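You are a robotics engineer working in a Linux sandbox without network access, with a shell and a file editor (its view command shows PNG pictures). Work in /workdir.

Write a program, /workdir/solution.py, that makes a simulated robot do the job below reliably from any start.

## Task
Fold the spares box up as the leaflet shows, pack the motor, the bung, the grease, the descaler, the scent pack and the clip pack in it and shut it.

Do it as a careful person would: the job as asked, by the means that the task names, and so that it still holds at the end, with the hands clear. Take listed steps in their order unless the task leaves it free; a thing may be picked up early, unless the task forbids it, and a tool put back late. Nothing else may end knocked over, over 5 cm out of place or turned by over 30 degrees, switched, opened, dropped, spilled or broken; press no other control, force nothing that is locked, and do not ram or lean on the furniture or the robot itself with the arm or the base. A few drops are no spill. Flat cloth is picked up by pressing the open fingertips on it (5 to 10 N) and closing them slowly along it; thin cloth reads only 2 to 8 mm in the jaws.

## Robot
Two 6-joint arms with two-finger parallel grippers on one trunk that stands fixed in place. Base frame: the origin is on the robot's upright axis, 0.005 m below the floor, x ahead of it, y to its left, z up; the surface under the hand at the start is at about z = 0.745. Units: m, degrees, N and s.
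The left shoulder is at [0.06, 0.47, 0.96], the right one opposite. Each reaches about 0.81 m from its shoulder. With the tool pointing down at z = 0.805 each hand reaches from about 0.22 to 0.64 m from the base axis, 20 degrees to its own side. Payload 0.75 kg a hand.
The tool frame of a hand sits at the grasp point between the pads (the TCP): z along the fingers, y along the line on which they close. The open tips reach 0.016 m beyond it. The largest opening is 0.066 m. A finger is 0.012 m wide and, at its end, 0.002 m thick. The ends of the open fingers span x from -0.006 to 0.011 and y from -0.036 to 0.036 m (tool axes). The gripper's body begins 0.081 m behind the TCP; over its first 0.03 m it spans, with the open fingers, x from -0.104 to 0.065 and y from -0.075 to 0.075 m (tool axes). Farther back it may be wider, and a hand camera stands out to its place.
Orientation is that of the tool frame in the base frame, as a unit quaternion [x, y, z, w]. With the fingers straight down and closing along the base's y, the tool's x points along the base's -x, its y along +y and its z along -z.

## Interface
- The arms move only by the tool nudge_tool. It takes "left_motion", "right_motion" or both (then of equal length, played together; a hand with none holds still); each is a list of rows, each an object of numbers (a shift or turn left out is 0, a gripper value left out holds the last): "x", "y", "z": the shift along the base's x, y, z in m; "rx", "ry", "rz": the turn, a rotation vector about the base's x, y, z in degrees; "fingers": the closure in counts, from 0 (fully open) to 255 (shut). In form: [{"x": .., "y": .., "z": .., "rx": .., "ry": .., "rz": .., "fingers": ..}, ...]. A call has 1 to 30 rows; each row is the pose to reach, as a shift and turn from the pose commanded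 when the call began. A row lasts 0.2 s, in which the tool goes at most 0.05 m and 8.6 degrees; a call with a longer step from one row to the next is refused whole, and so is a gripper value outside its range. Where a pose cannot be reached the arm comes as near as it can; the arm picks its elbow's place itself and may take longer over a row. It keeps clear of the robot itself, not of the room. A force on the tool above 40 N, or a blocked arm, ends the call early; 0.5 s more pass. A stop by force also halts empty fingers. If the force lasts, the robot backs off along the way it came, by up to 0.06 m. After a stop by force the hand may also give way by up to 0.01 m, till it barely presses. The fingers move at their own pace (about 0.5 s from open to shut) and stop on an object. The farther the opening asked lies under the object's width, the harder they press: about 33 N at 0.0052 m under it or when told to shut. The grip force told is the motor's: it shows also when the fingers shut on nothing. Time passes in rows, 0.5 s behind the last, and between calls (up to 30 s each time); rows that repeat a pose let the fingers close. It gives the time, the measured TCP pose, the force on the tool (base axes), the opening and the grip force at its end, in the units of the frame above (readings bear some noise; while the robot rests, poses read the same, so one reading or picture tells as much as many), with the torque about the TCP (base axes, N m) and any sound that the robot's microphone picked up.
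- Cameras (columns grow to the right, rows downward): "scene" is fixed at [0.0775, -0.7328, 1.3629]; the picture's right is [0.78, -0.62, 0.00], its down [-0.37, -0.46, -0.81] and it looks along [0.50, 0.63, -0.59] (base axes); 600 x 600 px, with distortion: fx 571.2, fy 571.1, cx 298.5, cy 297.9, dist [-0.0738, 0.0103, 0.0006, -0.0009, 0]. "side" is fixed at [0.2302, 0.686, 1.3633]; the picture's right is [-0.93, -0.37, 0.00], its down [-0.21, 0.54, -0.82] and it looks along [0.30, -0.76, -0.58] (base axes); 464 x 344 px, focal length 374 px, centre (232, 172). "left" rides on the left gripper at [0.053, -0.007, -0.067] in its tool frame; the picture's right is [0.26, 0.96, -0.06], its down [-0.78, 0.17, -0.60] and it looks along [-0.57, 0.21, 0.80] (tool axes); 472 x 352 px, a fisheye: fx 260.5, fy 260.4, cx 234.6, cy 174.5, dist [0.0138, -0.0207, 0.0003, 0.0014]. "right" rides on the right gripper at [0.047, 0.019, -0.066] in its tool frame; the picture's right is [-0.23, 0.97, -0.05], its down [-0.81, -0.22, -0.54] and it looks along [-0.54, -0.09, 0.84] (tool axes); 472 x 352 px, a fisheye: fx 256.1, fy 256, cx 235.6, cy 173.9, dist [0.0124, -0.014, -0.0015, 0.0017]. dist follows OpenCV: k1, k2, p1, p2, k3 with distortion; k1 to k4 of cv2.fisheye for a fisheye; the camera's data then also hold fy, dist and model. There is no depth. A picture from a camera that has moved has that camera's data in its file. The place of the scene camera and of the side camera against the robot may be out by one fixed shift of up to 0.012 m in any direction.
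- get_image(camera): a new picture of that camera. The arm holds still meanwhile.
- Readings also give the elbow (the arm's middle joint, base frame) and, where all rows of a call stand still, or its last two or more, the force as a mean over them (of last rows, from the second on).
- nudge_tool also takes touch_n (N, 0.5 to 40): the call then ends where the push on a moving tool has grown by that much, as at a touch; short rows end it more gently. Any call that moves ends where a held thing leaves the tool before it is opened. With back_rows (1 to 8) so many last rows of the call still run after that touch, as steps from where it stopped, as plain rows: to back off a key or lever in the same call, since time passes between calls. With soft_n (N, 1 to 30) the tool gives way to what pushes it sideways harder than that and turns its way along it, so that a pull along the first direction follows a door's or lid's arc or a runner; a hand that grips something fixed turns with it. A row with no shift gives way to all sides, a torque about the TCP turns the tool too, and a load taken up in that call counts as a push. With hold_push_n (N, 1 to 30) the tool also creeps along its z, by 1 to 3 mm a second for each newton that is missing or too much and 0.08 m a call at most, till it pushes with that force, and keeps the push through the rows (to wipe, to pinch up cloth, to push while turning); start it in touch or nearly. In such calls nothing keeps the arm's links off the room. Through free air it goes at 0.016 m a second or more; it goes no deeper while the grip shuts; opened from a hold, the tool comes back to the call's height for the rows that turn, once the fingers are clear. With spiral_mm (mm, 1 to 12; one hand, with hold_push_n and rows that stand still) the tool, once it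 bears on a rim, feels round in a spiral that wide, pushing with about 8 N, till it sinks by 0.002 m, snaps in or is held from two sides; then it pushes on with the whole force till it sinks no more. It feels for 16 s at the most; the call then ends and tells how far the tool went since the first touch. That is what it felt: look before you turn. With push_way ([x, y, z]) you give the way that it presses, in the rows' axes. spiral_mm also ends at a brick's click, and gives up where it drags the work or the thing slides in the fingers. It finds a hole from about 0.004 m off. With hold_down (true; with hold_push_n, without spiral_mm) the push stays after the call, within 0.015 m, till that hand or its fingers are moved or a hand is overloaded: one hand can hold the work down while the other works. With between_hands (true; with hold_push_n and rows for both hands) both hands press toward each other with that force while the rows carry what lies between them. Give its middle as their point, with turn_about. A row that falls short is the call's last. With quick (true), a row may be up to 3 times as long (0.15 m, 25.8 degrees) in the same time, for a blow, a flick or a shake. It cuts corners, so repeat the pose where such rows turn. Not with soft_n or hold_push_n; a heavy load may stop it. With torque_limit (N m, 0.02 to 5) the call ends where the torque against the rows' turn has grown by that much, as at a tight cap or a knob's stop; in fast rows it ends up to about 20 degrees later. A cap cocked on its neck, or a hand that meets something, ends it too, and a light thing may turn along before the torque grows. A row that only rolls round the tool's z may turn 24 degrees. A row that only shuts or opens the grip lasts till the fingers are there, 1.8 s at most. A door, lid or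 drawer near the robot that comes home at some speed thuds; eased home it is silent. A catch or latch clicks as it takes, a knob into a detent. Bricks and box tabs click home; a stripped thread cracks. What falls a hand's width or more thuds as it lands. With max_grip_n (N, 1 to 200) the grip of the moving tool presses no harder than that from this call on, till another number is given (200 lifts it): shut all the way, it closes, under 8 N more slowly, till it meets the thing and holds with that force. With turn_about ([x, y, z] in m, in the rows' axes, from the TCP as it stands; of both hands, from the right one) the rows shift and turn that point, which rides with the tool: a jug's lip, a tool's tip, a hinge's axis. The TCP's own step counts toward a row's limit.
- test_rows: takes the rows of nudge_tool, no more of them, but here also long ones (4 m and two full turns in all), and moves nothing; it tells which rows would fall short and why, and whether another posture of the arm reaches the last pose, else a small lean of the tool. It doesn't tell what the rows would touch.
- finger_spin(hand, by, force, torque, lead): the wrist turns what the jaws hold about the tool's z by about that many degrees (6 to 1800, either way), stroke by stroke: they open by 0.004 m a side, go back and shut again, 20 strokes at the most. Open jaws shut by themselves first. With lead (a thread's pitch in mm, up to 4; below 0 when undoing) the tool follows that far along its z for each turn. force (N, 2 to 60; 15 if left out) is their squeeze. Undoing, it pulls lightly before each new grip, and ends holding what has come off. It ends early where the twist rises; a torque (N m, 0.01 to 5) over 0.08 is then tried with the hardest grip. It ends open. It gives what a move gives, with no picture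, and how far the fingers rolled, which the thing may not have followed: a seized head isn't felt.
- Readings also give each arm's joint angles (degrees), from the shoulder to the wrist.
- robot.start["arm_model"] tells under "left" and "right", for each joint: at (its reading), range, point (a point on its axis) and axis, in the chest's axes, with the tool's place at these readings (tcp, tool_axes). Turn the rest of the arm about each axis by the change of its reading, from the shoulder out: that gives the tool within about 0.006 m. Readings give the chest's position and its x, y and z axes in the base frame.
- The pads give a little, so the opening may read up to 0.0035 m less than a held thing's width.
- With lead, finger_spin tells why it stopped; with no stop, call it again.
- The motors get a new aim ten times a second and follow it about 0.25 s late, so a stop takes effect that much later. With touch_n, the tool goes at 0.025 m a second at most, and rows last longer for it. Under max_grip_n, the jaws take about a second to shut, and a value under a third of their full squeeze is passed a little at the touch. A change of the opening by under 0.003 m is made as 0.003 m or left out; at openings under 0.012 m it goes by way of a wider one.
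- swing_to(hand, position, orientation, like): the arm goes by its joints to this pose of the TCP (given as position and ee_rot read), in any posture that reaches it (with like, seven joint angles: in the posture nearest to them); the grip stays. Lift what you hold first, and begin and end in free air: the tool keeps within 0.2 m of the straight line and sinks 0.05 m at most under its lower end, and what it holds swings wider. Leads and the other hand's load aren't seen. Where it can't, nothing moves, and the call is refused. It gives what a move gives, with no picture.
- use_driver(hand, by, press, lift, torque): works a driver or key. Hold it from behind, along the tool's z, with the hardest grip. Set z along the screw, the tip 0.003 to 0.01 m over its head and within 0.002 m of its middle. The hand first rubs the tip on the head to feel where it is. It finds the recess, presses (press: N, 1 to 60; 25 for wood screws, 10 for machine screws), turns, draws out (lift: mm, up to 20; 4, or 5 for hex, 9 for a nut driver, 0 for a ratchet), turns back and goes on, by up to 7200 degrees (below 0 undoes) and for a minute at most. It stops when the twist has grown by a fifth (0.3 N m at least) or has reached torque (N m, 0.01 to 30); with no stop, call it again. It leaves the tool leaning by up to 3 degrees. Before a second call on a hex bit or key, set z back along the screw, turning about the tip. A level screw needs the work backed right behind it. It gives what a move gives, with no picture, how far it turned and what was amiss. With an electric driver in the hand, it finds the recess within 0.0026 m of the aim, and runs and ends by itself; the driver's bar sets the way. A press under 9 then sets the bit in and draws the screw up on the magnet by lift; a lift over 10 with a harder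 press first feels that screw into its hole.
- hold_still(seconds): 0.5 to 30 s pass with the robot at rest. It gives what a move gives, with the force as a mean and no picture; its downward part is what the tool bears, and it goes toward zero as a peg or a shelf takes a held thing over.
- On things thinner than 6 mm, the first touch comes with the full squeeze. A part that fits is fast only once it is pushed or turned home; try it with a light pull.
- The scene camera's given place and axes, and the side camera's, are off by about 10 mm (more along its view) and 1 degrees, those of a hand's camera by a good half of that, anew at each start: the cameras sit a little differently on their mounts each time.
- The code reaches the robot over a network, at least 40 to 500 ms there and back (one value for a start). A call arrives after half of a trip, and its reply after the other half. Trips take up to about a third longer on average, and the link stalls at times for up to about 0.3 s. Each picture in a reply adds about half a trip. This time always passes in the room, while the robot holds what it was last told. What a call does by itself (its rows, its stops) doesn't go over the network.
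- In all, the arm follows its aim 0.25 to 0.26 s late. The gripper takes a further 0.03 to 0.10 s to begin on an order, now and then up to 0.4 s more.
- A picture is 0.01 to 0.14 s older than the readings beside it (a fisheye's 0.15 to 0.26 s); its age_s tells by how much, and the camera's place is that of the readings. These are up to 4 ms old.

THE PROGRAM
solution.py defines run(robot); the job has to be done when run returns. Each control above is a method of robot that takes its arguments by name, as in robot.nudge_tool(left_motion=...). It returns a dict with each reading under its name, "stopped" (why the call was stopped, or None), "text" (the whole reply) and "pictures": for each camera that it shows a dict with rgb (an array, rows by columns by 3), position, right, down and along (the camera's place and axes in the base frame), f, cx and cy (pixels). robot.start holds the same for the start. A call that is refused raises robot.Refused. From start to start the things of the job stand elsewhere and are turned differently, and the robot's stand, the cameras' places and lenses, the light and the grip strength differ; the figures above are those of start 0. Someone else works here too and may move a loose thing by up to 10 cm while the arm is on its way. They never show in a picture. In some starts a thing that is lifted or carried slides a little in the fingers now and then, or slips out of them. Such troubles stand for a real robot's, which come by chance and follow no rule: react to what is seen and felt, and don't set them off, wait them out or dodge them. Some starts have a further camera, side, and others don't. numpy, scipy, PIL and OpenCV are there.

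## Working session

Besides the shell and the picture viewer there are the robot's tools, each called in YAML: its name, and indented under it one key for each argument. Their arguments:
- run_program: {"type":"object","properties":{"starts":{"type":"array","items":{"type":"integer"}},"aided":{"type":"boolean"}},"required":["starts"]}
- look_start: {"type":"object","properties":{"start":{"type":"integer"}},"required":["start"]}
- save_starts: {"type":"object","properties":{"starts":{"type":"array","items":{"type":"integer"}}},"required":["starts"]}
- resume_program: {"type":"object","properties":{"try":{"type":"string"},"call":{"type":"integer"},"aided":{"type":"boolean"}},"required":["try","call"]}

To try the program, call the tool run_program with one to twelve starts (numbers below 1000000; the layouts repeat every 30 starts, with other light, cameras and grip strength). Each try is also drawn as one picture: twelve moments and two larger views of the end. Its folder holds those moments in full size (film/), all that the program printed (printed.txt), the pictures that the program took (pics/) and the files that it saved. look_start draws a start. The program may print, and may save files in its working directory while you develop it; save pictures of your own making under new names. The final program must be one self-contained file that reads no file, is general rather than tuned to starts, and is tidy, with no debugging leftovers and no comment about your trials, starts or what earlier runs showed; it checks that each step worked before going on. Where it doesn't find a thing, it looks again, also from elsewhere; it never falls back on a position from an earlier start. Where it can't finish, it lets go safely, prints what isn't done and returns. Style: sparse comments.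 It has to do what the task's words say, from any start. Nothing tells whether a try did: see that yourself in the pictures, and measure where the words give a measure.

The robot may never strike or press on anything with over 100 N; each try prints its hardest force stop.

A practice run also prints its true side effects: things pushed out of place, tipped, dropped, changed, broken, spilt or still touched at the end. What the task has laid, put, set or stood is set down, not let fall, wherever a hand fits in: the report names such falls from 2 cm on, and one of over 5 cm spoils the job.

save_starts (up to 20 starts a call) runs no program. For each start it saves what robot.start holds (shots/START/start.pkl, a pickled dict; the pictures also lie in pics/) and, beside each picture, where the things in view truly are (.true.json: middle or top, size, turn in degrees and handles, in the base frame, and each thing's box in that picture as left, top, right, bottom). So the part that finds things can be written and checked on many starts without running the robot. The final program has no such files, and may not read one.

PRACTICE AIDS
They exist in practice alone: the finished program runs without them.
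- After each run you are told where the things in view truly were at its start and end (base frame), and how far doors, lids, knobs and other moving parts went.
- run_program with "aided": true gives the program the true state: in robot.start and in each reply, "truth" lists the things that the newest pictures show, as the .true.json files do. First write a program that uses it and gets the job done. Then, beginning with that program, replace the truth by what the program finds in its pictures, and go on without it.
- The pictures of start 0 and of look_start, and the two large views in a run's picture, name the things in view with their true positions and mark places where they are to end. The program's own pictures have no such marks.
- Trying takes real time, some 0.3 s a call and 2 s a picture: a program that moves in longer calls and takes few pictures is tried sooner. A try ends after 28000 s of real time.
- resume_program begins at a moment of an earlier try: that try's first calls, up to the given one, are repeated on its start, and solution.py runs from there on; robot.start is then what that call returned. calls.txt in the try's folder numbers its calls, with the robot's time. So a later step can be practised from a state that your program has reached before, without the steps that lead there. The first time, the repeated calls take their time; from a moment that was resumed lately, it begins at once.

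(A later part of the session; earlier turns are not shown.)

View /workdir/tmp/c118.png

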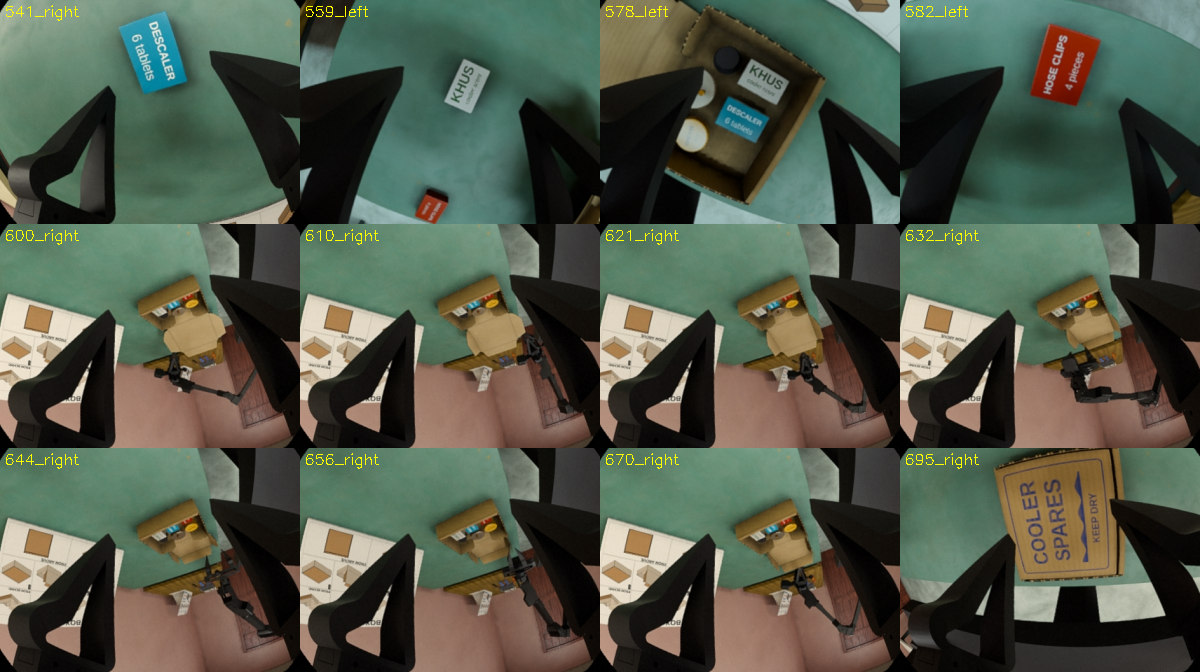

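run_program:
  starts: [121,122,123,124,125,126,127,133]

```text
start 121: the program ran to its end; ended at 1871 s after 745 calls; force stops 0; side effects: none; picture: runs/087_start121/film.png
truly, at the start (base frame, m): spares box middle [0.377, -0.1, 0.738], turned 35.0 degrees; motor middle [0.465, 0.216, 0.751], turned 7.0 degrees; spares box inside top [0.376, -0.098, 0.739], turned 35.0 degrees; bung middle [0.289, 0.251, 0.747], turned -149.0 degrees; grease middle [0.556, 0.251, 0.747], turned -7.0 degrees; descaler middle [0.307, -0.421, 0.746], turned 95.0 degrees; scent pack middle [0.248, -0.324, 0.749], turned 139.0 degrees; clip pack middle [0.392, -0.506, 0.745], turned 137.0 degrees; spares box left front ear middle [0.342, -0.255, 0.738], turned to -0.0 degrees (shut 90.0, open 0.0); spares box left side middle [0.281, -0.167, 0.738], turned to 0.0 degrees (shut 90.0, open 0.0); spares box front wall middle [0.438, -0.188, 0.738], turned to -0.0 degrees (shut 90.0, open 0.0); spares box wall top middle [0.455, -0.212, 0.738], turned to -0.0 degrees (shut 90.0, open 0.0); spares box inner wall middle [0.471, -0.235, 0.738], turned to -0.0 degrees (shut 90.0, open 0.0); spares box lid middle [0.257, 0.072, 0.738], turned to -0.0 degrees (shut 90.0, open 0.0); spares box back wall middle [0.315, -0.012, 0.738], turned to -0.0 degrees (shut 90.0, open 0.0); spares box right lid wing middle [0.343, 0.136, 0.738], turned to 0.0 degrees (shut 90.0, open 0.0)
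truly, at the end (base frame, m): spares box middle [0.416, 0.0, 0.738], turned 4.0 degrees; motor middle [0.422, 0.047, 0.754], turned -176.0 degrees; bung middle [0.476, 0.036, 0.75], turned -17.0 degrees; grease middle [0.364, 0.031, 0.75], turned 66.0 degrees; descaler middle [0.42, -0.021, 0.749], turned 91.0 degrees; scent pack middle [0.472, -0.027, 0.752], turned 92.0 degrees; clip pack middle [0.37, -0.029, 0.748], turned 93.0 degrees; spares box wall top middle [0.42, -0.078, 0.789], turned to 89.7 degrees (shut 90.0, open 0.0); spares box left front ear middle [0.358, -0.082, 0.763], turned to 89.6 degrees (shut 90.0, open 0.0); spares box back wall middle [0.41, 0.083, 0.763], turned to 87.6 degrees (shut 90.0, open 0.0); spares box left back ear middle [0.348, 0.074, 0.763], turned to 90.1 degrees (shut 90.0, open 0.0); spares box front wall middle [0.421, -0.082, 0.763], turned to 89.4 degrees (shut 90.0, open 0.0); spares box inner wall middle [0.42, -0.074, 0.764], turned to 89.5 degrees (shut 90.0, open 0.0); spares box lid flap middle [0.42, -0.07, 0.766], turned to 86.7 degrees (shut 90.0, open 0.0); spares box right front ear middle [0.483, -0.074, 0.763], turned to 89.6 degrees (shut 90.0, open 0.0); spares box lid middle [0.415, 0.007, 0.788], turned to 93.0 degrees (shut 90.0, open 0.0)
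truly, parts that move: spares box left front ear turns from 90 (shut) to 0 (open) degrees: -0 at the start, -27.9 to 155.9 on the way, 89.6 at the end; spares box left side turns from 90 (shut) to 0 (open) degrees: 0 at the start, 0 to 146.7 on the way, 89.6 at the end; spares box front wall turns from 90 (shut) to 0 (open) degrees: -0 at the start, -2.2 to 90.6 on the way, 89.4 at the end; spares box wall top turns from 90 (shut) to 0 (open) degrees: -0 at the start, -0 to 97.7 on the way, 89.7 at the end; spares box inner wall turns from 90 (shut) to 0 (open) degrees: -0 at the start, -0 to 108.1 on the way, 89.5 at the end; spares box lid turns from 90 (shut) to 0 (open) degrees: -0 at the start, -1.1 to 93.2 on the way, 93 at the end; spares box back wall turns from 90 (shut) to 0 (open) degrees: -0 at the start, -0.1 to 90.5 on the way, 87.6 at the end; spares box right lid wing turns from 90 (shut) to 0 (open) degrees: 0 at the start, 0 to 160.9 on the way, 91.5 at the end
The box is folded, packed and shut.

start 122: the program ran to its end; ended at 1856 s after 697 calls; force stops 0; side effects: none; picture: runs/087_start122/film.png
truly, at the start (base frame, m): spares box middle [0.472, -0.07, 0.748], turned -2.0 degrees; motor middle [0.503, -0.35, 0.761], turned 38.0 degrees; spares box inside top [0.472, -0.068, 0.75], turned -2.0 degrees; bung middle [0.584, -0.3, 0.758], turned 153.0 degrees; grease middle [0.636, 0.077, 0.758], turned 122.0 degrees; descaler middle [0.612, -0.409, 0.757], turned -150.0 degrees; scent pack middle [0.488, 0.497, 0.76], turned -37.0 degrees; clip pack middle [0.469, 0.369, 0.755], turned 156.0 degrees; spares box left lid wing middle [0.372, 0.146, 0.748], turned to 0.0 degrees (shut 90.0, open 0.0); spares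 box left back ear middle [0.358, 0.041, 0.748], turned to 0.0 degrees (shut 90.0, open 0.0); spares box lid middle [0.478, 0.14, 0.748], turned to 0.0 degrees (shut 90.0, open 0.0); spares box back wall middle [0.475, 0.038, 0.748], turned to -0.0 degrees (shut 90.0, open 0.0); spares box left side middle [0.355, -0.066, 0.748], turned to 0.0 degrees (shut 90.0, open 0.0); spares box left front ear middle [0.352, -0.173, 0.748], turned to -0.0 degrees (shut 90.0, open 0.0); spares box lid flap middle [0.481, 0.237, 0.748], turned to 0.0 degrees (shut 90.0, open 0.0); spares box front wall middle [0.469, -0.177, 0.748], turned to -0.0 degrees (shut 90.0, open 0.0)
truly, at the end (base frame, m): spares box middle [0.399, 0.003, 0.748], turned 1.0 degrees; motor middle [0.402, 0.051, 0.764], turned -127.0 degrees; spares box inside top [0.399, 0.005, 0.75], turned 1.0 degrees; bung middle [0.456, 0.038, 0.761], turned -100.0 degrees; grease middle [0.347, 0.035, 0.761], turned 85.0 degrees; descaler middle [0.4, -0.011, 0.76], turned -89.0 degrees; spares box wall top middle [0.401, -0.075, 0.799], turned to 89.1 degrees (shut 90.0, open 0.0); spares box left front ear middle [0.338, -0.077, 0.774], turned to 89.6 degrees (shut 90.0, open 0.0); spares box front wall middle [0.401, -0.079, 0.774], turned to 89.4 degrees (shut 90.0, open 0.0); spares box back wall middle [0.397, 0.086, 0.774], turned to 87.5 degrees (shut 90.0, open 0.0); spares box inner wall middle [0.4, -0.071, 0.774], turned to 90.1 degrees (shut 90.0, open 0.0); spares box left back ear middle [0.334, 0.08, 0.774], turned to 89.9 degrees (shut 90.0, open 0.0); spares box lid flap middle [0.4, -0.067, 0.778], turned to 87.3 degrees (shut 90.0, open 0.0); spares box right front ear middle [0.463, -0.074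, 0.774], turned to 89.6 degrees (shut 90.0, open 0.0); spares box right back ear middle [0.46, 0.083, 0.774], turned to 89.8 degrees (shut 90.0, open 0.0); spares box lid middle [0.398, 0.01, 0.799], turned to 92.4 degrees (shut 90.0, open 0.0)
truly, parts that move: spares box left lid wing turns from 90 (shut) to 0 (open) degrees: 0 at the start, 0 to 158.6 on the way, 90.4 at the end; spares box left back ear turns from 90 (shut) to 0 (open) degrees: 0 at the start, -25.1 to 163.1 on the way, 89.9 at the end; spares box lid turns from 90 (shut) to 0 (open) degrees: 0 at the start, -2.1 to 92.5 on the way, 92.4 at the end; spares box back wall turns from 90 (shut) to 0 (open) degrees: -0 at the start, -0 to 90.5 on the way, 87.5 at the end; spares box left side turns from 90 (shut) to 0 (open) degrees: 0 at the start, 0 to 145.4 on the way, 89.5 at the end; spares box left front ear turns from 90 (shut) to 0 (open) degrees: -0 at the start, -25.2 to 153 on the way, 89.6 at the end; spares box lid flap turns from 90 (shut) to 0 (open) degrees: 0 at the start, 0 to 134.1 on the way, 87.3 at the end; spares box front wall turns from 90 (shut) to 0 (open) degrees: -0 at the start, -2.6 to 90.6 on the way, 89.4 at the end
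The box is folded, packed and shut.

start 123: the program ran to its end; ended at 1975 s after 680 calls; force stops 0; side effects: none; picture: runs/087_start123/film.png
truly, at the start (base frame, m): spares box middle [0.446, -0.017, 0.746], turned 3.0 degrees; motor middle [0.511, 0.396, 0.76], turned -137.0 degrees; spares box inside top [0.445, -0.016, 0.747], turned 3.0 degrees; bung middle [0.626, 0.237, 0.755], turned -154.0 degrees; grease middle [0.635, -0.257, 0.755], turned 52.0 degrees; descaler middle [0.347, -0.3, 0.756], turned -48.0 degrees; scent pack middle [0.552, -0.412, 0.757], turned -125.0 degrees; clip pack middle [0.731, 0.333, 0.754], turned -74.0 degrees; spares box left lid wing middle [0.326, 0.189, 0.746], turned to 0.0 degrees (shut 90.0, open 0.0); spares box left back ear middle [0.322, 0.082, 0.746], turned to 0.0 degrees (shut 90.0, open 0.0); spares box lid middle [0.433, 0.192, 0.746], turned to 0.0 degrees (shut 90.0, open 0.0); spares box back wall middle [0.439, 0.09, 0.746], turned to -0.0 degrees (shut 90.0, open 0.0); spares box lid flap middle [0.427, 0.289, 0.746], turned to 0.0 degrees (shut 90.0, open 0.0); spares box left side middle [0.329, -0.024, 0.746], turned to 0.0 degrees (shut 90.0, open 0.0); spares box left front ear middle [0.335, -0.132, 0.746], turned to -0.0 degrees (shut 90.0, open 0.0); spares box right lid wing middle [0.539, 0.201, 0.746], turned to 0.0 degrees (shut 90.0, open 0.0)
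truly, at the end (base frame, m): spares box middle [0.405, 0.003, 0.746], turned 2.0 degrees; motor middle [0.404, 0.05, 0.763], turned 174.0 degrees; spares box inside top [0.405, 0.005, 0.747], turned 2.0 degrees; bung middle [0.457, 0.036, 0.758], turned -108.0 degrees; grease middle [0.348, 0.029, 0.758], turned 38.0 degrees; descaler middle [0.408, -0.017, 0.759], turned -91.0 degrees; scent pack middle [0.455, -0.019, 0.76], turned -89.0 degrees; clip pack middle [0.356, -0.024, 0.757], turned 91.0 degrees; spares box wall top middle [0.408, -0.075, 0.797], turned to 86.5 degrees (shut 90.0, open 0.0); spares box back wall middle [0.403, 0.086, 0.772], turned to 87.6 degrees (shut 90.0, open 0.0); spares box left back ear middle [0.34, 0.079, 0.772], turned to 90.7 degrees (shut 90.0, open 0.0); spares box left front ear middle [0.345, -0.077, 0.772], turned to 89.6 degrees (shut 90.0, open 0.0); spares box front wall middle [0.408, -0.079, 0.772], turned to 89.4 degrees (shut 90.0, open 0.0); spares box inner wall middle [0.408, -0.071, 0.772], turned to 92.7 degrees (shut 90.0, open 0.0); spares box lid flap middle [0.408, -0.067, 0.778], turned to 87.9 degrees (shut 90.0, open 0.0); spares box right back ear middle [0.466, 0.083, 0.772], turned to 90.6 degrees (shut 90.0, open 0.0)
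truly, parts that move: spares box left lid wing turns from 90 (shut) to 0 (open) degrees: 0 at the start, -0.3 to 160.7 on the way, 91.8 at the end; spares box left back ear turns from 90 (shut) to 0 (open) degrees: 0 at the start, -22.2 to 163.9 on the way, 90.7 at the end; spares box lid turns from 90 (shut) to 0 (open) degrees: 0 at the start, -2 to 91.9 on the way, 91.8 at the end; spares box back wall turns from 90 (shut) to 0 (open) degrees: -0 at the start, -0.3 to 90.6 on the way, 87.6 at the end; spares box lid flap turns from 90 (shut) to 0 (open) degrees: 0 at the start, 0 to 134.4 on the way, 87.9 at the end; spares box left side turns from 90 (shut) to 0 (open) degrees: 0 at the start, 0 to 144.3 on the way, 89.6 at the end; spares box left front ear turns from 90 (shut) to 0 (open) degrees: -0 at the start, -22.5 to 154.7 on the way, 89.6 at the end; spares box right lid wing turns from 90 (shut) to 0 (open) degrees: 0 at the start, 0 to 157.7 on the way, 89.8 at the end
The box is folded, packed and shut.

start 124: the program ran to its end; ended at 2056 s after 715 calls; force stops 0; side effects: none; picture: runs/087_start124/film.png
truly, at the start (base frame, m): spares box middle [0.48, 0.002, 0.743], turned 6.0 degrees; motor middle [0.584, -0.396, 0.756], turned -173.0 degrees; spares box inside top [0.479, 0.003, 0.744], turned 6.0 degrees; bung middle [0.609, 0.478, 0.752], turned -38.0 degrees; grease middle [0.486, 0.399, 0.752], turned -113.0 degrees; descaler middle [0.516, -0.324, 0.753], turned 49.0 degrees; scent pack middle [0.656, 0.149, 0.754], turned -162.0 degrees; clip pack middle [0.598, -0.251, 0.75], turned -141.0 degrees; spares box lid middle [0.457, 0.21, 0.743], turned to 0.0 degrees (shut 90.0, open 0.0); spares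 box left lid wing middle [0.351, 0.201, 0.743], turned to 0.0 degrees (shut 90.0, open 0.0); spares box lid flap middle [0.446, 0.306, 0.743], turned to 0.0 degrees (shut 90.0, open 0.0); spares box back wall middle [0.468, 0.108, 0.743], turned to -0.0 degrees (shut 90.0, open 0.0); spares box left back ear middle [0.352, 0.095, 0.743], turned to 0.0 degrees (shut 90.0, open 0.0); spares box right lid wing middle [0.563, 0.224, 0.743], turned to 0.0 degrees (shut 90.0, open 0.0); spares box right back ear middle [0.584, 0.12, 0.743], turned to 0.0 degrees (shut 90.0, open 0.0); spares box left front ear middle [0.375, -0.118, 0.743], turned to -0.0 degrees (shut 90.0, open 0.0)
truly, at the end (base frame, m): spares box middle [0.39, 0.006, 0.743], turned 0.0 degrees; motor middle [0.391, 0.05, 0.759], turned -112.0 degrees; spares box inside top [0.39, 0.008, 0.744], turned 0.0 degrees; bung middle [0.443, 0.038, 0.755], turned -68.0 degrees; grease middle [0.338, 0.039, 0.755], turned -133.0 degrees; descaler middle [0.396, -0.013, 0.756], turned -91.0 degrees; scent pack middle [0.44, -0.015, 0.757], turned 90.0 degrees; clip pack middle [0.34, -0.018, 0.753], turned -89.0 degrees; spares box wall top middle [0.389, -0.073, 0.794], turned to 89.4 degrees (shut 90.0, open 0.0); spares box back wall middle [0.39, 0.089, 0.769], turned to 87.6 degrees (shut 90.0, open 0.0); spares box left back ear middle [0.327, 0.084, 0.769], turned to 90.3 degrees (shut 90.0, open 0.0); spares box front wall middle [0.389, -0.076, 0.769], turned to 89.4 degrees (shut 90.0, open 0.0); spares box left front ear middle [0.327, -0.072, 0.769], turned to 89.6 degrees (shut 90.0, open 0.0); spares box inner wall middle [0.389, -0.069, 0.769], turned to 89.8 degrees (shut 90.0, open 0.0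); spares box lid flap middle [0.389, -0.064, 0.775], turned to 87.8 degrees (shut 90.0, open 0.0); spares box right back ear middle [0.453, 0.084, 0.769], turned to 90.5 degrees (shut 90.0, open 0.0)
truly, parts that move: spares box lid turns from 90 (shut) to 0 (open) degrees: 0 at the start, -1.8 to 91.8 on the way, 91.8 at the end; spares box left lid wing turns from 90 (shut) to 0 (open) degrees: 0 at the start, -0.3 to 158.3 on the way, 90.4 at the end; spares box lid flap turns from 90 (shut) to 0 (open) degrees: 0 at the start, 0 to 133.8 on the way, 87.8 at the end; spares box back wall turns from 90 (shut) to 0 (open) degrees: -0 at the start, -0.6 to 90.6 on the way, 87.6 at the end; spares box left back ear turns from 90 (shut) to 0 (open) degrees: 0 at the start, -27.9 to 163.9 on the way, 90.3 at the end; spares box right lid wing turns from 90 (shut) to 0 (open) degrees: 0 at the start, -0.3 to 160.7 on the way, 93.1 at the end; spares box right back ear turns from 90 (shut) to 0 (open) degrees: 0 at the start, -14.6 to 164.1 on the way, 90.5 at the end; spares box left front ear turns from 90 (shut) to 0 (open) degrees: -0 at the start, -27.9 to 154.4 on the way, 89.6 at the end
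While raising the front wall: the box was not made out
The box is folded, packed and shut.

start 125: the program crashed; ended at 105 s after 35 calls; force stops 0; side effects: none; picture: runs/087_start125/film.png
truly, at the start (base frame, m): spares box middle [0.441, -0.019, 0.737], turned 23.0 degrees; motor middle [0.377, 0.462, 0.75], turned -144.0 degrees; spares box inside top [0.44, -0.018, 0.739], turned 23.0 degrees; bung middle [0.411, -0.296, 0.747], turned -5.0 degrees; grease middle [0.634, 0.261, 0.746], turned -15.0 degrees; descaler middle [0.536, -0.295, 0.746], turned 62.0 degrees; scent pack middle [0.36, 0.365, 0.748], turned 23.0 degrees; clip pack middle [0.518, -0.425, 0.744], turned -135.0 degrees; spares box lid middle [0.358, 0.173, 0.737], turned to 0.0 degrees (shut 90.0, open 0.0); spares box lid flap middle [0.319, 0.262, 0.737], turned to 0.0 degrees (shut 90.0, open 0.0); spares box right lid wing middle [0.455, 0.218, 0.737], turned to 0.0 degrees (shut 90.0, open 0.0); spares box back wall middle [0.398, 0.079, 0.737], turned to -0.0 degrees (shut 90.0, open 0.0); spares box left lid wing middle [0.259, 0.134, 0.737], turned to 0.0 degrees (shut 90.0, open 0.0); spares box right back ear middle [0.506, 0.125, 0.737], turned to 0.0 degrees (shut 90.0, open 0.0); spares box left back ear middle [0.291, 0.033, 0.737], turned to 0.0 degrees (shut 90.0, open 0.0); spares box left front ear middle [0.376, -0.164, 0.737], turned to -0.0 degrees (shut 90.0, open 0.0)
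truly, at the end (base frame, m): spares box middle [0.441, -0.019, 0.737], turned 23.0 degrees; motor middle [0.377, 0.462, 0.75], turned -144.0 degrees; spares box inside top [0.44, -0.018, 0.739], turned 23.0 degrees; bung middle [0.411, -0.296, 0.747], turned -5.0 degrees; grease middle [0.634, 0.261, 0.746], turned -15.0 degrees; descaler middle [0.536, -0.295, 0.746], turned 62.0 degrees; scent pack middle [0.36, 0.365, 0.748], turned 23.0 degrees; clip pack middle [0.518, -0.425, 0.744], turned -135.0 degrees; spares box lid flap middle [0.319, 0.262, 0.737], turned to 0.0 degrees (shut 90.0, open 0.0); spares box right lid wing middle [0.455, 0.218, 0.737], turned to 0.0 degrees (shut 90.0, open 0.0); spares box lid middle [0.358, 0.173, 0.737], turned to 0.0 degrees (shut 90.0, open 0.0); spares box left front ear middle [0.376, -0.164, 0.737], turned to -0.0 degrees (shut 90.0, open 0.0); spares box inner wall middle [0.506, -0.17, 0.737], turned to -0.0 degrees (shut 90.0, open 0.0); spares box left lid wing middle [0.259, 0.134, 0.737], turned to 0.0 degrees (shut 90.0, open 0.0); spares box wall top middle [0.495, -0.144, 0.737], turned to -0.0 degrees (shut 90.0, open 0.0); spares box front wall middle [0.483, -0.118, 0.737], turned to -0.0 degrees (shut 90.0, open 0.0)
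truly, parts that move: spares box lid turns from 90 (shut) to 0 (open) degrees: 0 at the start, 0 to 0 on the way, 0 at the end; spares box lid flap turns from 90 (shut) to 0 (open) degrees: 0 at the start, 0 to 0 on the way, 0 at the end; spares box right lid wing turns from 90 (shut) to 0 (open) degrees: 0 at the start, 0 to 0 on the way, 0 at the end; spares box back wall turns from 90 (shut) to 0 (open) degrees: -0 at the start, -0 to -0 on the way, -0 at the end; spares box left lid wing turns from 90 (shut) to 0 (open) degrees: 0 at the start, 0 to 0 on the way, 0 at the end; spares box right back ear turns from 90 (shut) to 0 (open) degrees: 0 at the start, 0 to 0 on the way, 0 at the end; spares box left back ear turns from 90 (shut) to 0 (open) degrees: 0 at the start, 0 to 0 on the way, 0 at the end; spares box left front ear turns from 90 (shut) to 0 (open) degrees: -0 at the start, -0 to -0 on the way, -0 at the end
Traceback (most recent call last):
  File "solution.py", line 2797, in run
    print("The box is folded, packed and shut." if job.work() else "Not done: %s, and what comes after it." % job.doing)
                                                   ~~~~~~~~^^
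  File "solution.py", line 2783, in work
    if not self.attempt(action, *arguments) and not any(self.attempt(self.recover) for _ in range(3)):
           ~~~~~~~~~~~~^^^^^^^^^^^^^^^^^^^^
  File "solution.py", line 2770, in attempt
    action(*arguments)
    ~~~~~~^^^^^^^^^^^^
  File "solution.py", line 2748, in start
    self.survey([Picture(data) for data in self.robot.start["pictures"].values()])
    ~~~~~~~~~~~^^^^^^^^^^^^^^^^^^^^^^^^^^^^^^^^^^^^^^^^^^^^^^^^^^^^^^^^^^^^^^^^^^^
  File "solution.py", line 1353, in survey
    pictures = self.calibrate_arms() + self.overview()
               ~~~~~~~~~~~~~~~~~~~^^
  File "solution.py", line 1101, in calibrate_arms
    fit = fit or fit_blank(picture, inv(spot_blank(picture)[0]) @ picture.pose)
                                    ~~~^^^^^^^^^^^^^^^^^^^^^^^^
  File "solution.py", line 50, in inv
    R = np.swapaxes(T[..., :3, :3], -1, -2)
                    ~^^^^^^^^^^^^^
TypeError: 'NoneType' object is not subscriptable

start 126: the program ran to its end; ended at 2416 s after 898 calls; force stops 0; side effects: none; picture: runs/087_start126/film.png
truly, at the start (base frame, m): spares box middle [0.436, -0.074, 0.741], turned -16.0 degrees; motor middle [0.591, 0.278, 0.754], turned -99.0 degrees; spares box inside top [0.437, -0.073, 0.742], turned -16.0 degrees; bung middle [0.345, 0.268, 0.75], turned -150.0 degrees; grease middle [0.329, -0.358, 0.751], turned 41.0 degrees; descaler middle [0.372, 0.404, 0.751], turned -113.0 degrees; scent pack middle [0.627, -0.24, 0.752], turned 36.0 degrees; clip pack middle [0.424, -0.437, 0.748], turned -45.0 degrees; spares box left front ear middle [0.295, -0.146, 0.741], turned to -0.0 degrees (shut 90.0, open 0.0); spares box left back ear middle [0.352, 0.06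, 0.741], turned to 0.0 degrees (shut 90.0, open 0.0); spares box front wall middle [0.407, -0.178, 0.741], turned to -0.0 degrees (shut 90.0, open 0.0); spares box wall top middle [0.4, -0.205, 0.741], turned to -0.0 degrees (shut 90.0, open 0.0); spares box inner wall middle [0.392, -0.233, 0.741], turned to -0.0 degrees (shut 90.0, open 0.0); spares box left lid wing middle [0.391, 0.159, 0.741], turned to 0.0 degrees (shut 90.0, open 0.0); spares box left side middle [0.323, -0.043, 0.741], turned to 0.0 degrees (shut 90.0, open 0.0); spares box back wall middle [0.465, 0.029, 0.741], turned to -0.0 degrees (shut 90.0, open 0.0)
truly, at the end (base frame, m): spares box middle [0.436, -0.074, 0.741], turned -16.0 degrees; motor middle [0.591, 0.278, 0.754], turned -99.0 degrees; spares box inside top [0.437, -0.073, 0.742], turned -16.0 degrees; bung middle [0.345, 0.268, 0.75], turned -150.0 degrees; grease middle [0.329, -0.358, 0.751], turned 41.0 degrees; descaler middle [0.372, 0.404, 0.751], turned -113.0 degrees; scent pack middle [0.627, -0.24, 0.752], turned 36.0 degrees; clip pack middle [0.424, -0.437, 0.748], turned -45.0 degrees; spares box inner wall middle [0.392, -0.233, 0.741], turned to -0.0 degrees (shut 90.0, open 0.0); spares box wall top middle [0.4, -0.205, 0.741], turned to -0.0 degrees (shut 90.0, open 0.0); spares box front wall middle [0.407, -0.178, 0.741], turned to -0.0 degrees (shut 90.0, open 0.0); spares box left lid wing middle [0.391, 0.159, 0.741], turned to 0.0 degrees (shut 90.0, open 0.0); spares box lid flap middle [0.519, 0.221, 0.741], turned to 0.0 degrees (shut 90.0, open 0.0); spares box left front ear middle [0.295, -0.146, 0.741], turned to -0.0 degrees (shut 90.0, open 0.0); spares box right front ear middle [0.52,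 -0.209, 0.741], turned to -0.0 degrees (shut 90.0, open 0.0); spares box lid middle [0.493, 0.127, 0.741], turned to 0.0 degrees (shut 90.0, open 0.0)
truly, parts that move: spares box left front ear turns from 90 (shut) to 0 (open) degrees: -0 at the start, -0 to -0 on the way, -0 at the end; spares box left back ear turns from 90 (shut) to 0 (open) degrees: 0 at the start, 0 to 0 on the way, 0 at the end; spares box front wall turns from 90 (shut) to 0 (open) degrees: -0 at the start, -0 to -0 on the way, -0 at the end; spares box wall top turns from 90 (shut) to 0 (open) degrees: -0 at the start, -0 to -0 on the way, -0 at the end; spares box inner wall turns from 90 (shut) to 0 (open) degrees: -0 at the start, -0 to -0 on the way, -0 at the end; spares box left lid wing turns from 90 (shut) to 0 (open) degrees: 0 at the start, 0 to 0 on the way, 0 at the end; spares box left side turns from 90 (shut) to 0 (open) degrees: 0 at the start, 0 to 0 on the way, 0 at the end; spares box back wall turns from 90 (shut) to 0 (open) degrees: -0 at the start, -0 to -0 on the way, -0 at the end
While finding the box: the views of the flat box do not agree
While finding the box: the views of the flat box do not agree
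While finding the box: the views of the flat box do not agree
While finding the box: the views of the flat box do not agree
While finding the box: the views of the flat box do not agree
While finding the box: the views of the flat box do not agree
While finding the box: the views of the flat box do not agree
While finding the box: the views of the flat box do not agree
While finding the box: the views of the flat box do not agree
While finding the box: the views of the flat box do not agree
While finding the box: the views of the flat box do not agree
While finding the box: the views of the flat box do not agree
While finding the box: the views of the flat box do not agree
While finding the box: the views of the flat box do not agree
While finding the box: the views of the flat box do not agree
While finding the box: the views of the flat box do not agree
While finding the box: the views of the flat box do not agree
While finding the box: the views of the flat box do not agree
Not done: finding the box, and what comes after it.

start 127: the program ran to its end; ended at 1964 s after 714 calls; force stops 0; side effects: none; picture: runs/087_start127/film.png
truly, at the start (base frame, m): spares box middle [0.439, 0.125, 0.738], turned -160.0 degrees; motor middle [0.368, -0.149, 0.753], turned -162.0 degrees; spares box inside top [0.439, 0.124, 0.74], turned -160.0 degrees; bung middle [0.561, 0.364, 0.748], turned 156.0 degrees; grease middle [0.292, 0.389, 0.748], turned -93.0 degrees; descaler middle [0.625, -0.367, 0.747], turned -46.0 degrees; scent pack middle [0.382, -0.268, 0.749], turned -18.0 degrees; clip pack middle [0.537, 0.473, 0.745], turned 51.0 degrees; spares box front wall middle [0.402, 0.226, 0.738], turned to -0.0 degrees (shut 90.0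, open 0.0); spares box wall top middle [0.393, 0.253, 0.738], turned to -0.0 degrees (shut 90.0, open 0.0); spares box right front ear middle [0.292, 0.187, 0.738], turned to -0.0 degrees (shut 90.0, open 0.0); spares box inner wall middle [0.383, 0.28, 0.738], turned to -0.0 degrees (shut 90.0, open 0.0); spares box right lid wing middle [0.41, -0.111, 0.738], turned to 0.0 degrees (shut 90.0, open 0.0); spares box right side middle [0.328, 0.086, 0.738], turned to 0.0 degrees (shut 90.0, open 0.0); spares box right back ear middle [0.365, -0.015, 0.738], turned to 0.0 degrees (shut 90.0, open 0.0); spares box left front ear middle [0.513, 0.266, 0.738], turned to -0.0 degrees (shut 90.0, open 0.0)
truly, at the end (base frame, m): spares box middle [0.407, -0.007, 0.738], turned 178.0 degrees; motor middle [0.403, -0.052, 0.756], turned 69.0 degrees; bung middle [0.354, -0.027, 0.751], turned 155.0 degrees; grease middle [0.456, -0.029, 0.751], turned 70.0 degrees; scent pack middle [0.359, 0.023, 0.752], turned 87.0 degrees; clip pack middle [0.456, 0.021, 0.748], turned 89.0 degrees; spares box wall top middle [0.409, 0.072, 0.79], turned to 81.3 degrees (shut 90.0, open 0.0); spares box right back ear middle [0.342, -0.083, 0.764], turned to 90.3 degrees (shut 90.0, open 0.0); spares box back wall middle [0.405, -0.09, 0.764], turned to 87.5 degrees (shut 90.0, open 0.0); spares box front wall middle [0.409, 0.075, 0.764], turned to 89.5 degrees (shut 90.0, open 0.0); spares box lid flap middle [0.409, 0.063, 0.771], turned to 88.2 degrees (shut 90.0, open 0.0); spares box inner wall middle [0.409, 0.068, 0.765], turned to 97.8 degrees (shut 90.0, open 0.0); spares box left back ear middle [0.468, -0.087, 0.764], turned to 90.3 degrees (shut 90.0, open 0.0); spares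 box left front ear middle [0.472, 0.07, 0.764], turned to 89.6 degrees (shut 90.0, open 0.0); spares box lid middle [0.407, -0.014, 0.791], turned to 91.4 degrees (shut 90.0, open 0.0); spares box right lid wing middle [0.321, -0.008, 0.771], turned to 92.2 degrees (shut 90.0, open 0.0)
truly, parts that move: spares box front wall turns from 90 (shut) to 0 (open) degrees: -0 at the start, -3.1 to 90.6 on the way, 89.5 at the end; spares box wall top turns from 90 (shut) to 0 (open) degrees: -0 at the start, -0 to 97 on the way, 81.3 at the end; spares box right front ear turns from 90 (shut) to 0 (open) degrees: -0 at the start, -26.2 to 156.1 on the way, 89.6 at the end; spares box inner wall turns from 90 (shut) to 0 (open) degrees: -0 at the start, -0 to 108 on the way, 97.8 at the end; spares box right lid wing turns from 90 (shut) to 0 (open) degrees: 0 at the start, -0.1 to 162.2 on the way, 92.2 at the end; spares box right side turns from 90 (shut) to 0 (open) degrees: 0 at the start, 0 to 145.7 on the way, 89.5 at the end; spares box right back ear turns from 90 (shut) to 0 (open) degrees: 0 at the start, -26.1 to 164.6 on the way, 90.3 at the end; spares box left front ear turns from 90 (shut) to 0 (open) degrees: -0 at the start, -15.7 to 154.8 on the way, 89.6 at the end
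While turning the wings up: the jaws missed the card
The box is folded, packed and shut.

start 133: the program ran to its end; ended at 1777 s after 640 calls; force stops 1, the hardest at 40 N; side effects: none; picture: runs/087_start133/film.png
truly, at the start (base frame, m): spares box middle [0.449, 0.057, 0.739], turned -17.0 degrees; motor middle [0.377, 0.382, 0.752], turned 106.0 degrees; spares box inside top [0.45, 0.058, 0.74], turned -17.0 degrees; bung middle [0.668, -0.252, 0.748], turned 44.0 degrees; grease middle [0.276, 0.447, 0.749], turned -178.0 degrees; descaler middle [0.381, 0.464, 0.748], turned 27.0 degrees; scent pack middle [0.427, -0.332, 0.751], turned -32.0 degrees; clip pack middle [0.655, -0.312, 0.747], turned -9.0 degrees; spares box left lid wing middle [0.41, 0.291, 0.739], turned to 0.0 degrees (shut 90.0, open 0.0); spares box lid middle [0.511, 0.256, 0.739], turned to 0.0 degrees (shut 90.0, open 0.0); spares box left back ear middle [0.369, 0.193, 0.739], turned to 0.0 degrees (shut 90.0, open 0.0); spares box lid flap middle [0.54, 0.349, 0.739], turned to 0.0 degrees (shut 90.0, open 0.0); spares box back wall middle [0.481, 0.159, 0.739], turned to -0.0 degrees (shut 90.0, open 0.0); spares box right lid wing middle [0.614, 0.228, 0.739], turned to 0.0 degrees (shut 90.0, open 0.0); spares box left side middle [0.337, 0.092, 0.739], turned to 0.0 degrees (shut 90.0, open 0.0); spares box right back ear middle [0.592, 0.124, 0.739], turned to 0.0 degrees (shut 90.0, open 0.0)
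truly, at the end (base frame, m): spares box middle [0.401, 0.006, 0.739], turned -1.0 degrees; motor middle [0.406, 0.052, 0.755], turned 4.0 degrees; spares box inside top [0.401, 0.007, 0.74], turned -1.0 degrees; bung middle [0.46, 0.037, 0.751], turned 73.0 degrees; grease middle [0.349, 0.038, 0.752], turned 172.0 degrees; descaler middle [0.405, -0.009, 0.751], turned 90.0 degrees; clip pack middle [0.354, -0.019, 0.75], turned 89.0 degrees; spares box wall top middle [0.4, -0.073, 0.79], turned to 83.6 degrees (shut 90.0, open 0.0); spares box left back ear middle [0.339, 0.085, 0.765], turned to 89.7 degrees (shut 90.0, open 0.0); spares box back wall middle [0.402, 0.088, 0.765], turned to 87.5 degrees (shut 90.0, open 0.0); spares box left front ear middle [0.338, -0.072, 0.765], turned to 89.6 degrees (shut 90.0, open 0.0); spares box front wall middle [0.4, -0.076, 0.765], turned to 89.5 degrees (shut 90.0, open 0.0); spares box inner wall middle [0.401, -0.069, 0.766], turned to 95.6 degrees (shut 90.0, open 0.0); spares box lid flap middle [0.401, -0.065, 0.771], turned to 88.0 degrees (shut 90.0, open 0.0); spares box right back ear middle [0.466, 0.083, 0.765], turned to 89.7 degrees (shut 90.0, open 0.0); spares box right front ear middle [0.463, -0.074, 0.765], turned to 89.6 degrees (shut 90.0, open 0.0)
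truly, parts that move: spares box left lid wing turns from 90 (shut) to 0 (open) degrees: 0 at the start, -0.1 to 159 on the way, 89.4 at the end; spares box lid turns from 90 (shut) to 0 (open) degrees: 0 at the start, -2.3 to 91.7 on the way, 91.6 at the end; spares box left back ear turns from 90 (shut) to 0 (open) degrees: 0 at the start, -27.9 to 164.6 on the way, 89.7 at the end; spares box lid flap turns from 90 (shut) to 0 (open) degrees: 0 at the start, 0 to 134.6 on the way, 88 at the end; spares box back wall turns from 90 (shut) to 0 (open) degrees: -0 at the start, -0 to 90.5 on the way, 87.5 at the end; spares box right lid wing turns from 90 (shut) to 0 (open) degrees: 0 at the start, -0.1 to 159.1 on the way, 90.5 at the end; spares box left side turns from 90 (shut) to 0 (open) degrees: 0 at the start, 0 to 146.5 on the way, 89.5 at the end; spares box right back ear turns from 90 (shut) to 0 (open) degrees: 0 at the start, -6 to 165.2 on the way, 89.7 at the end
While creasing the sides: stopped in row 4 (right hand): the force on the tool passed its limit at 40 N (the readings are from after the stop); the commanded pose is now the measured one
The box is folded, packed and shut.
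```

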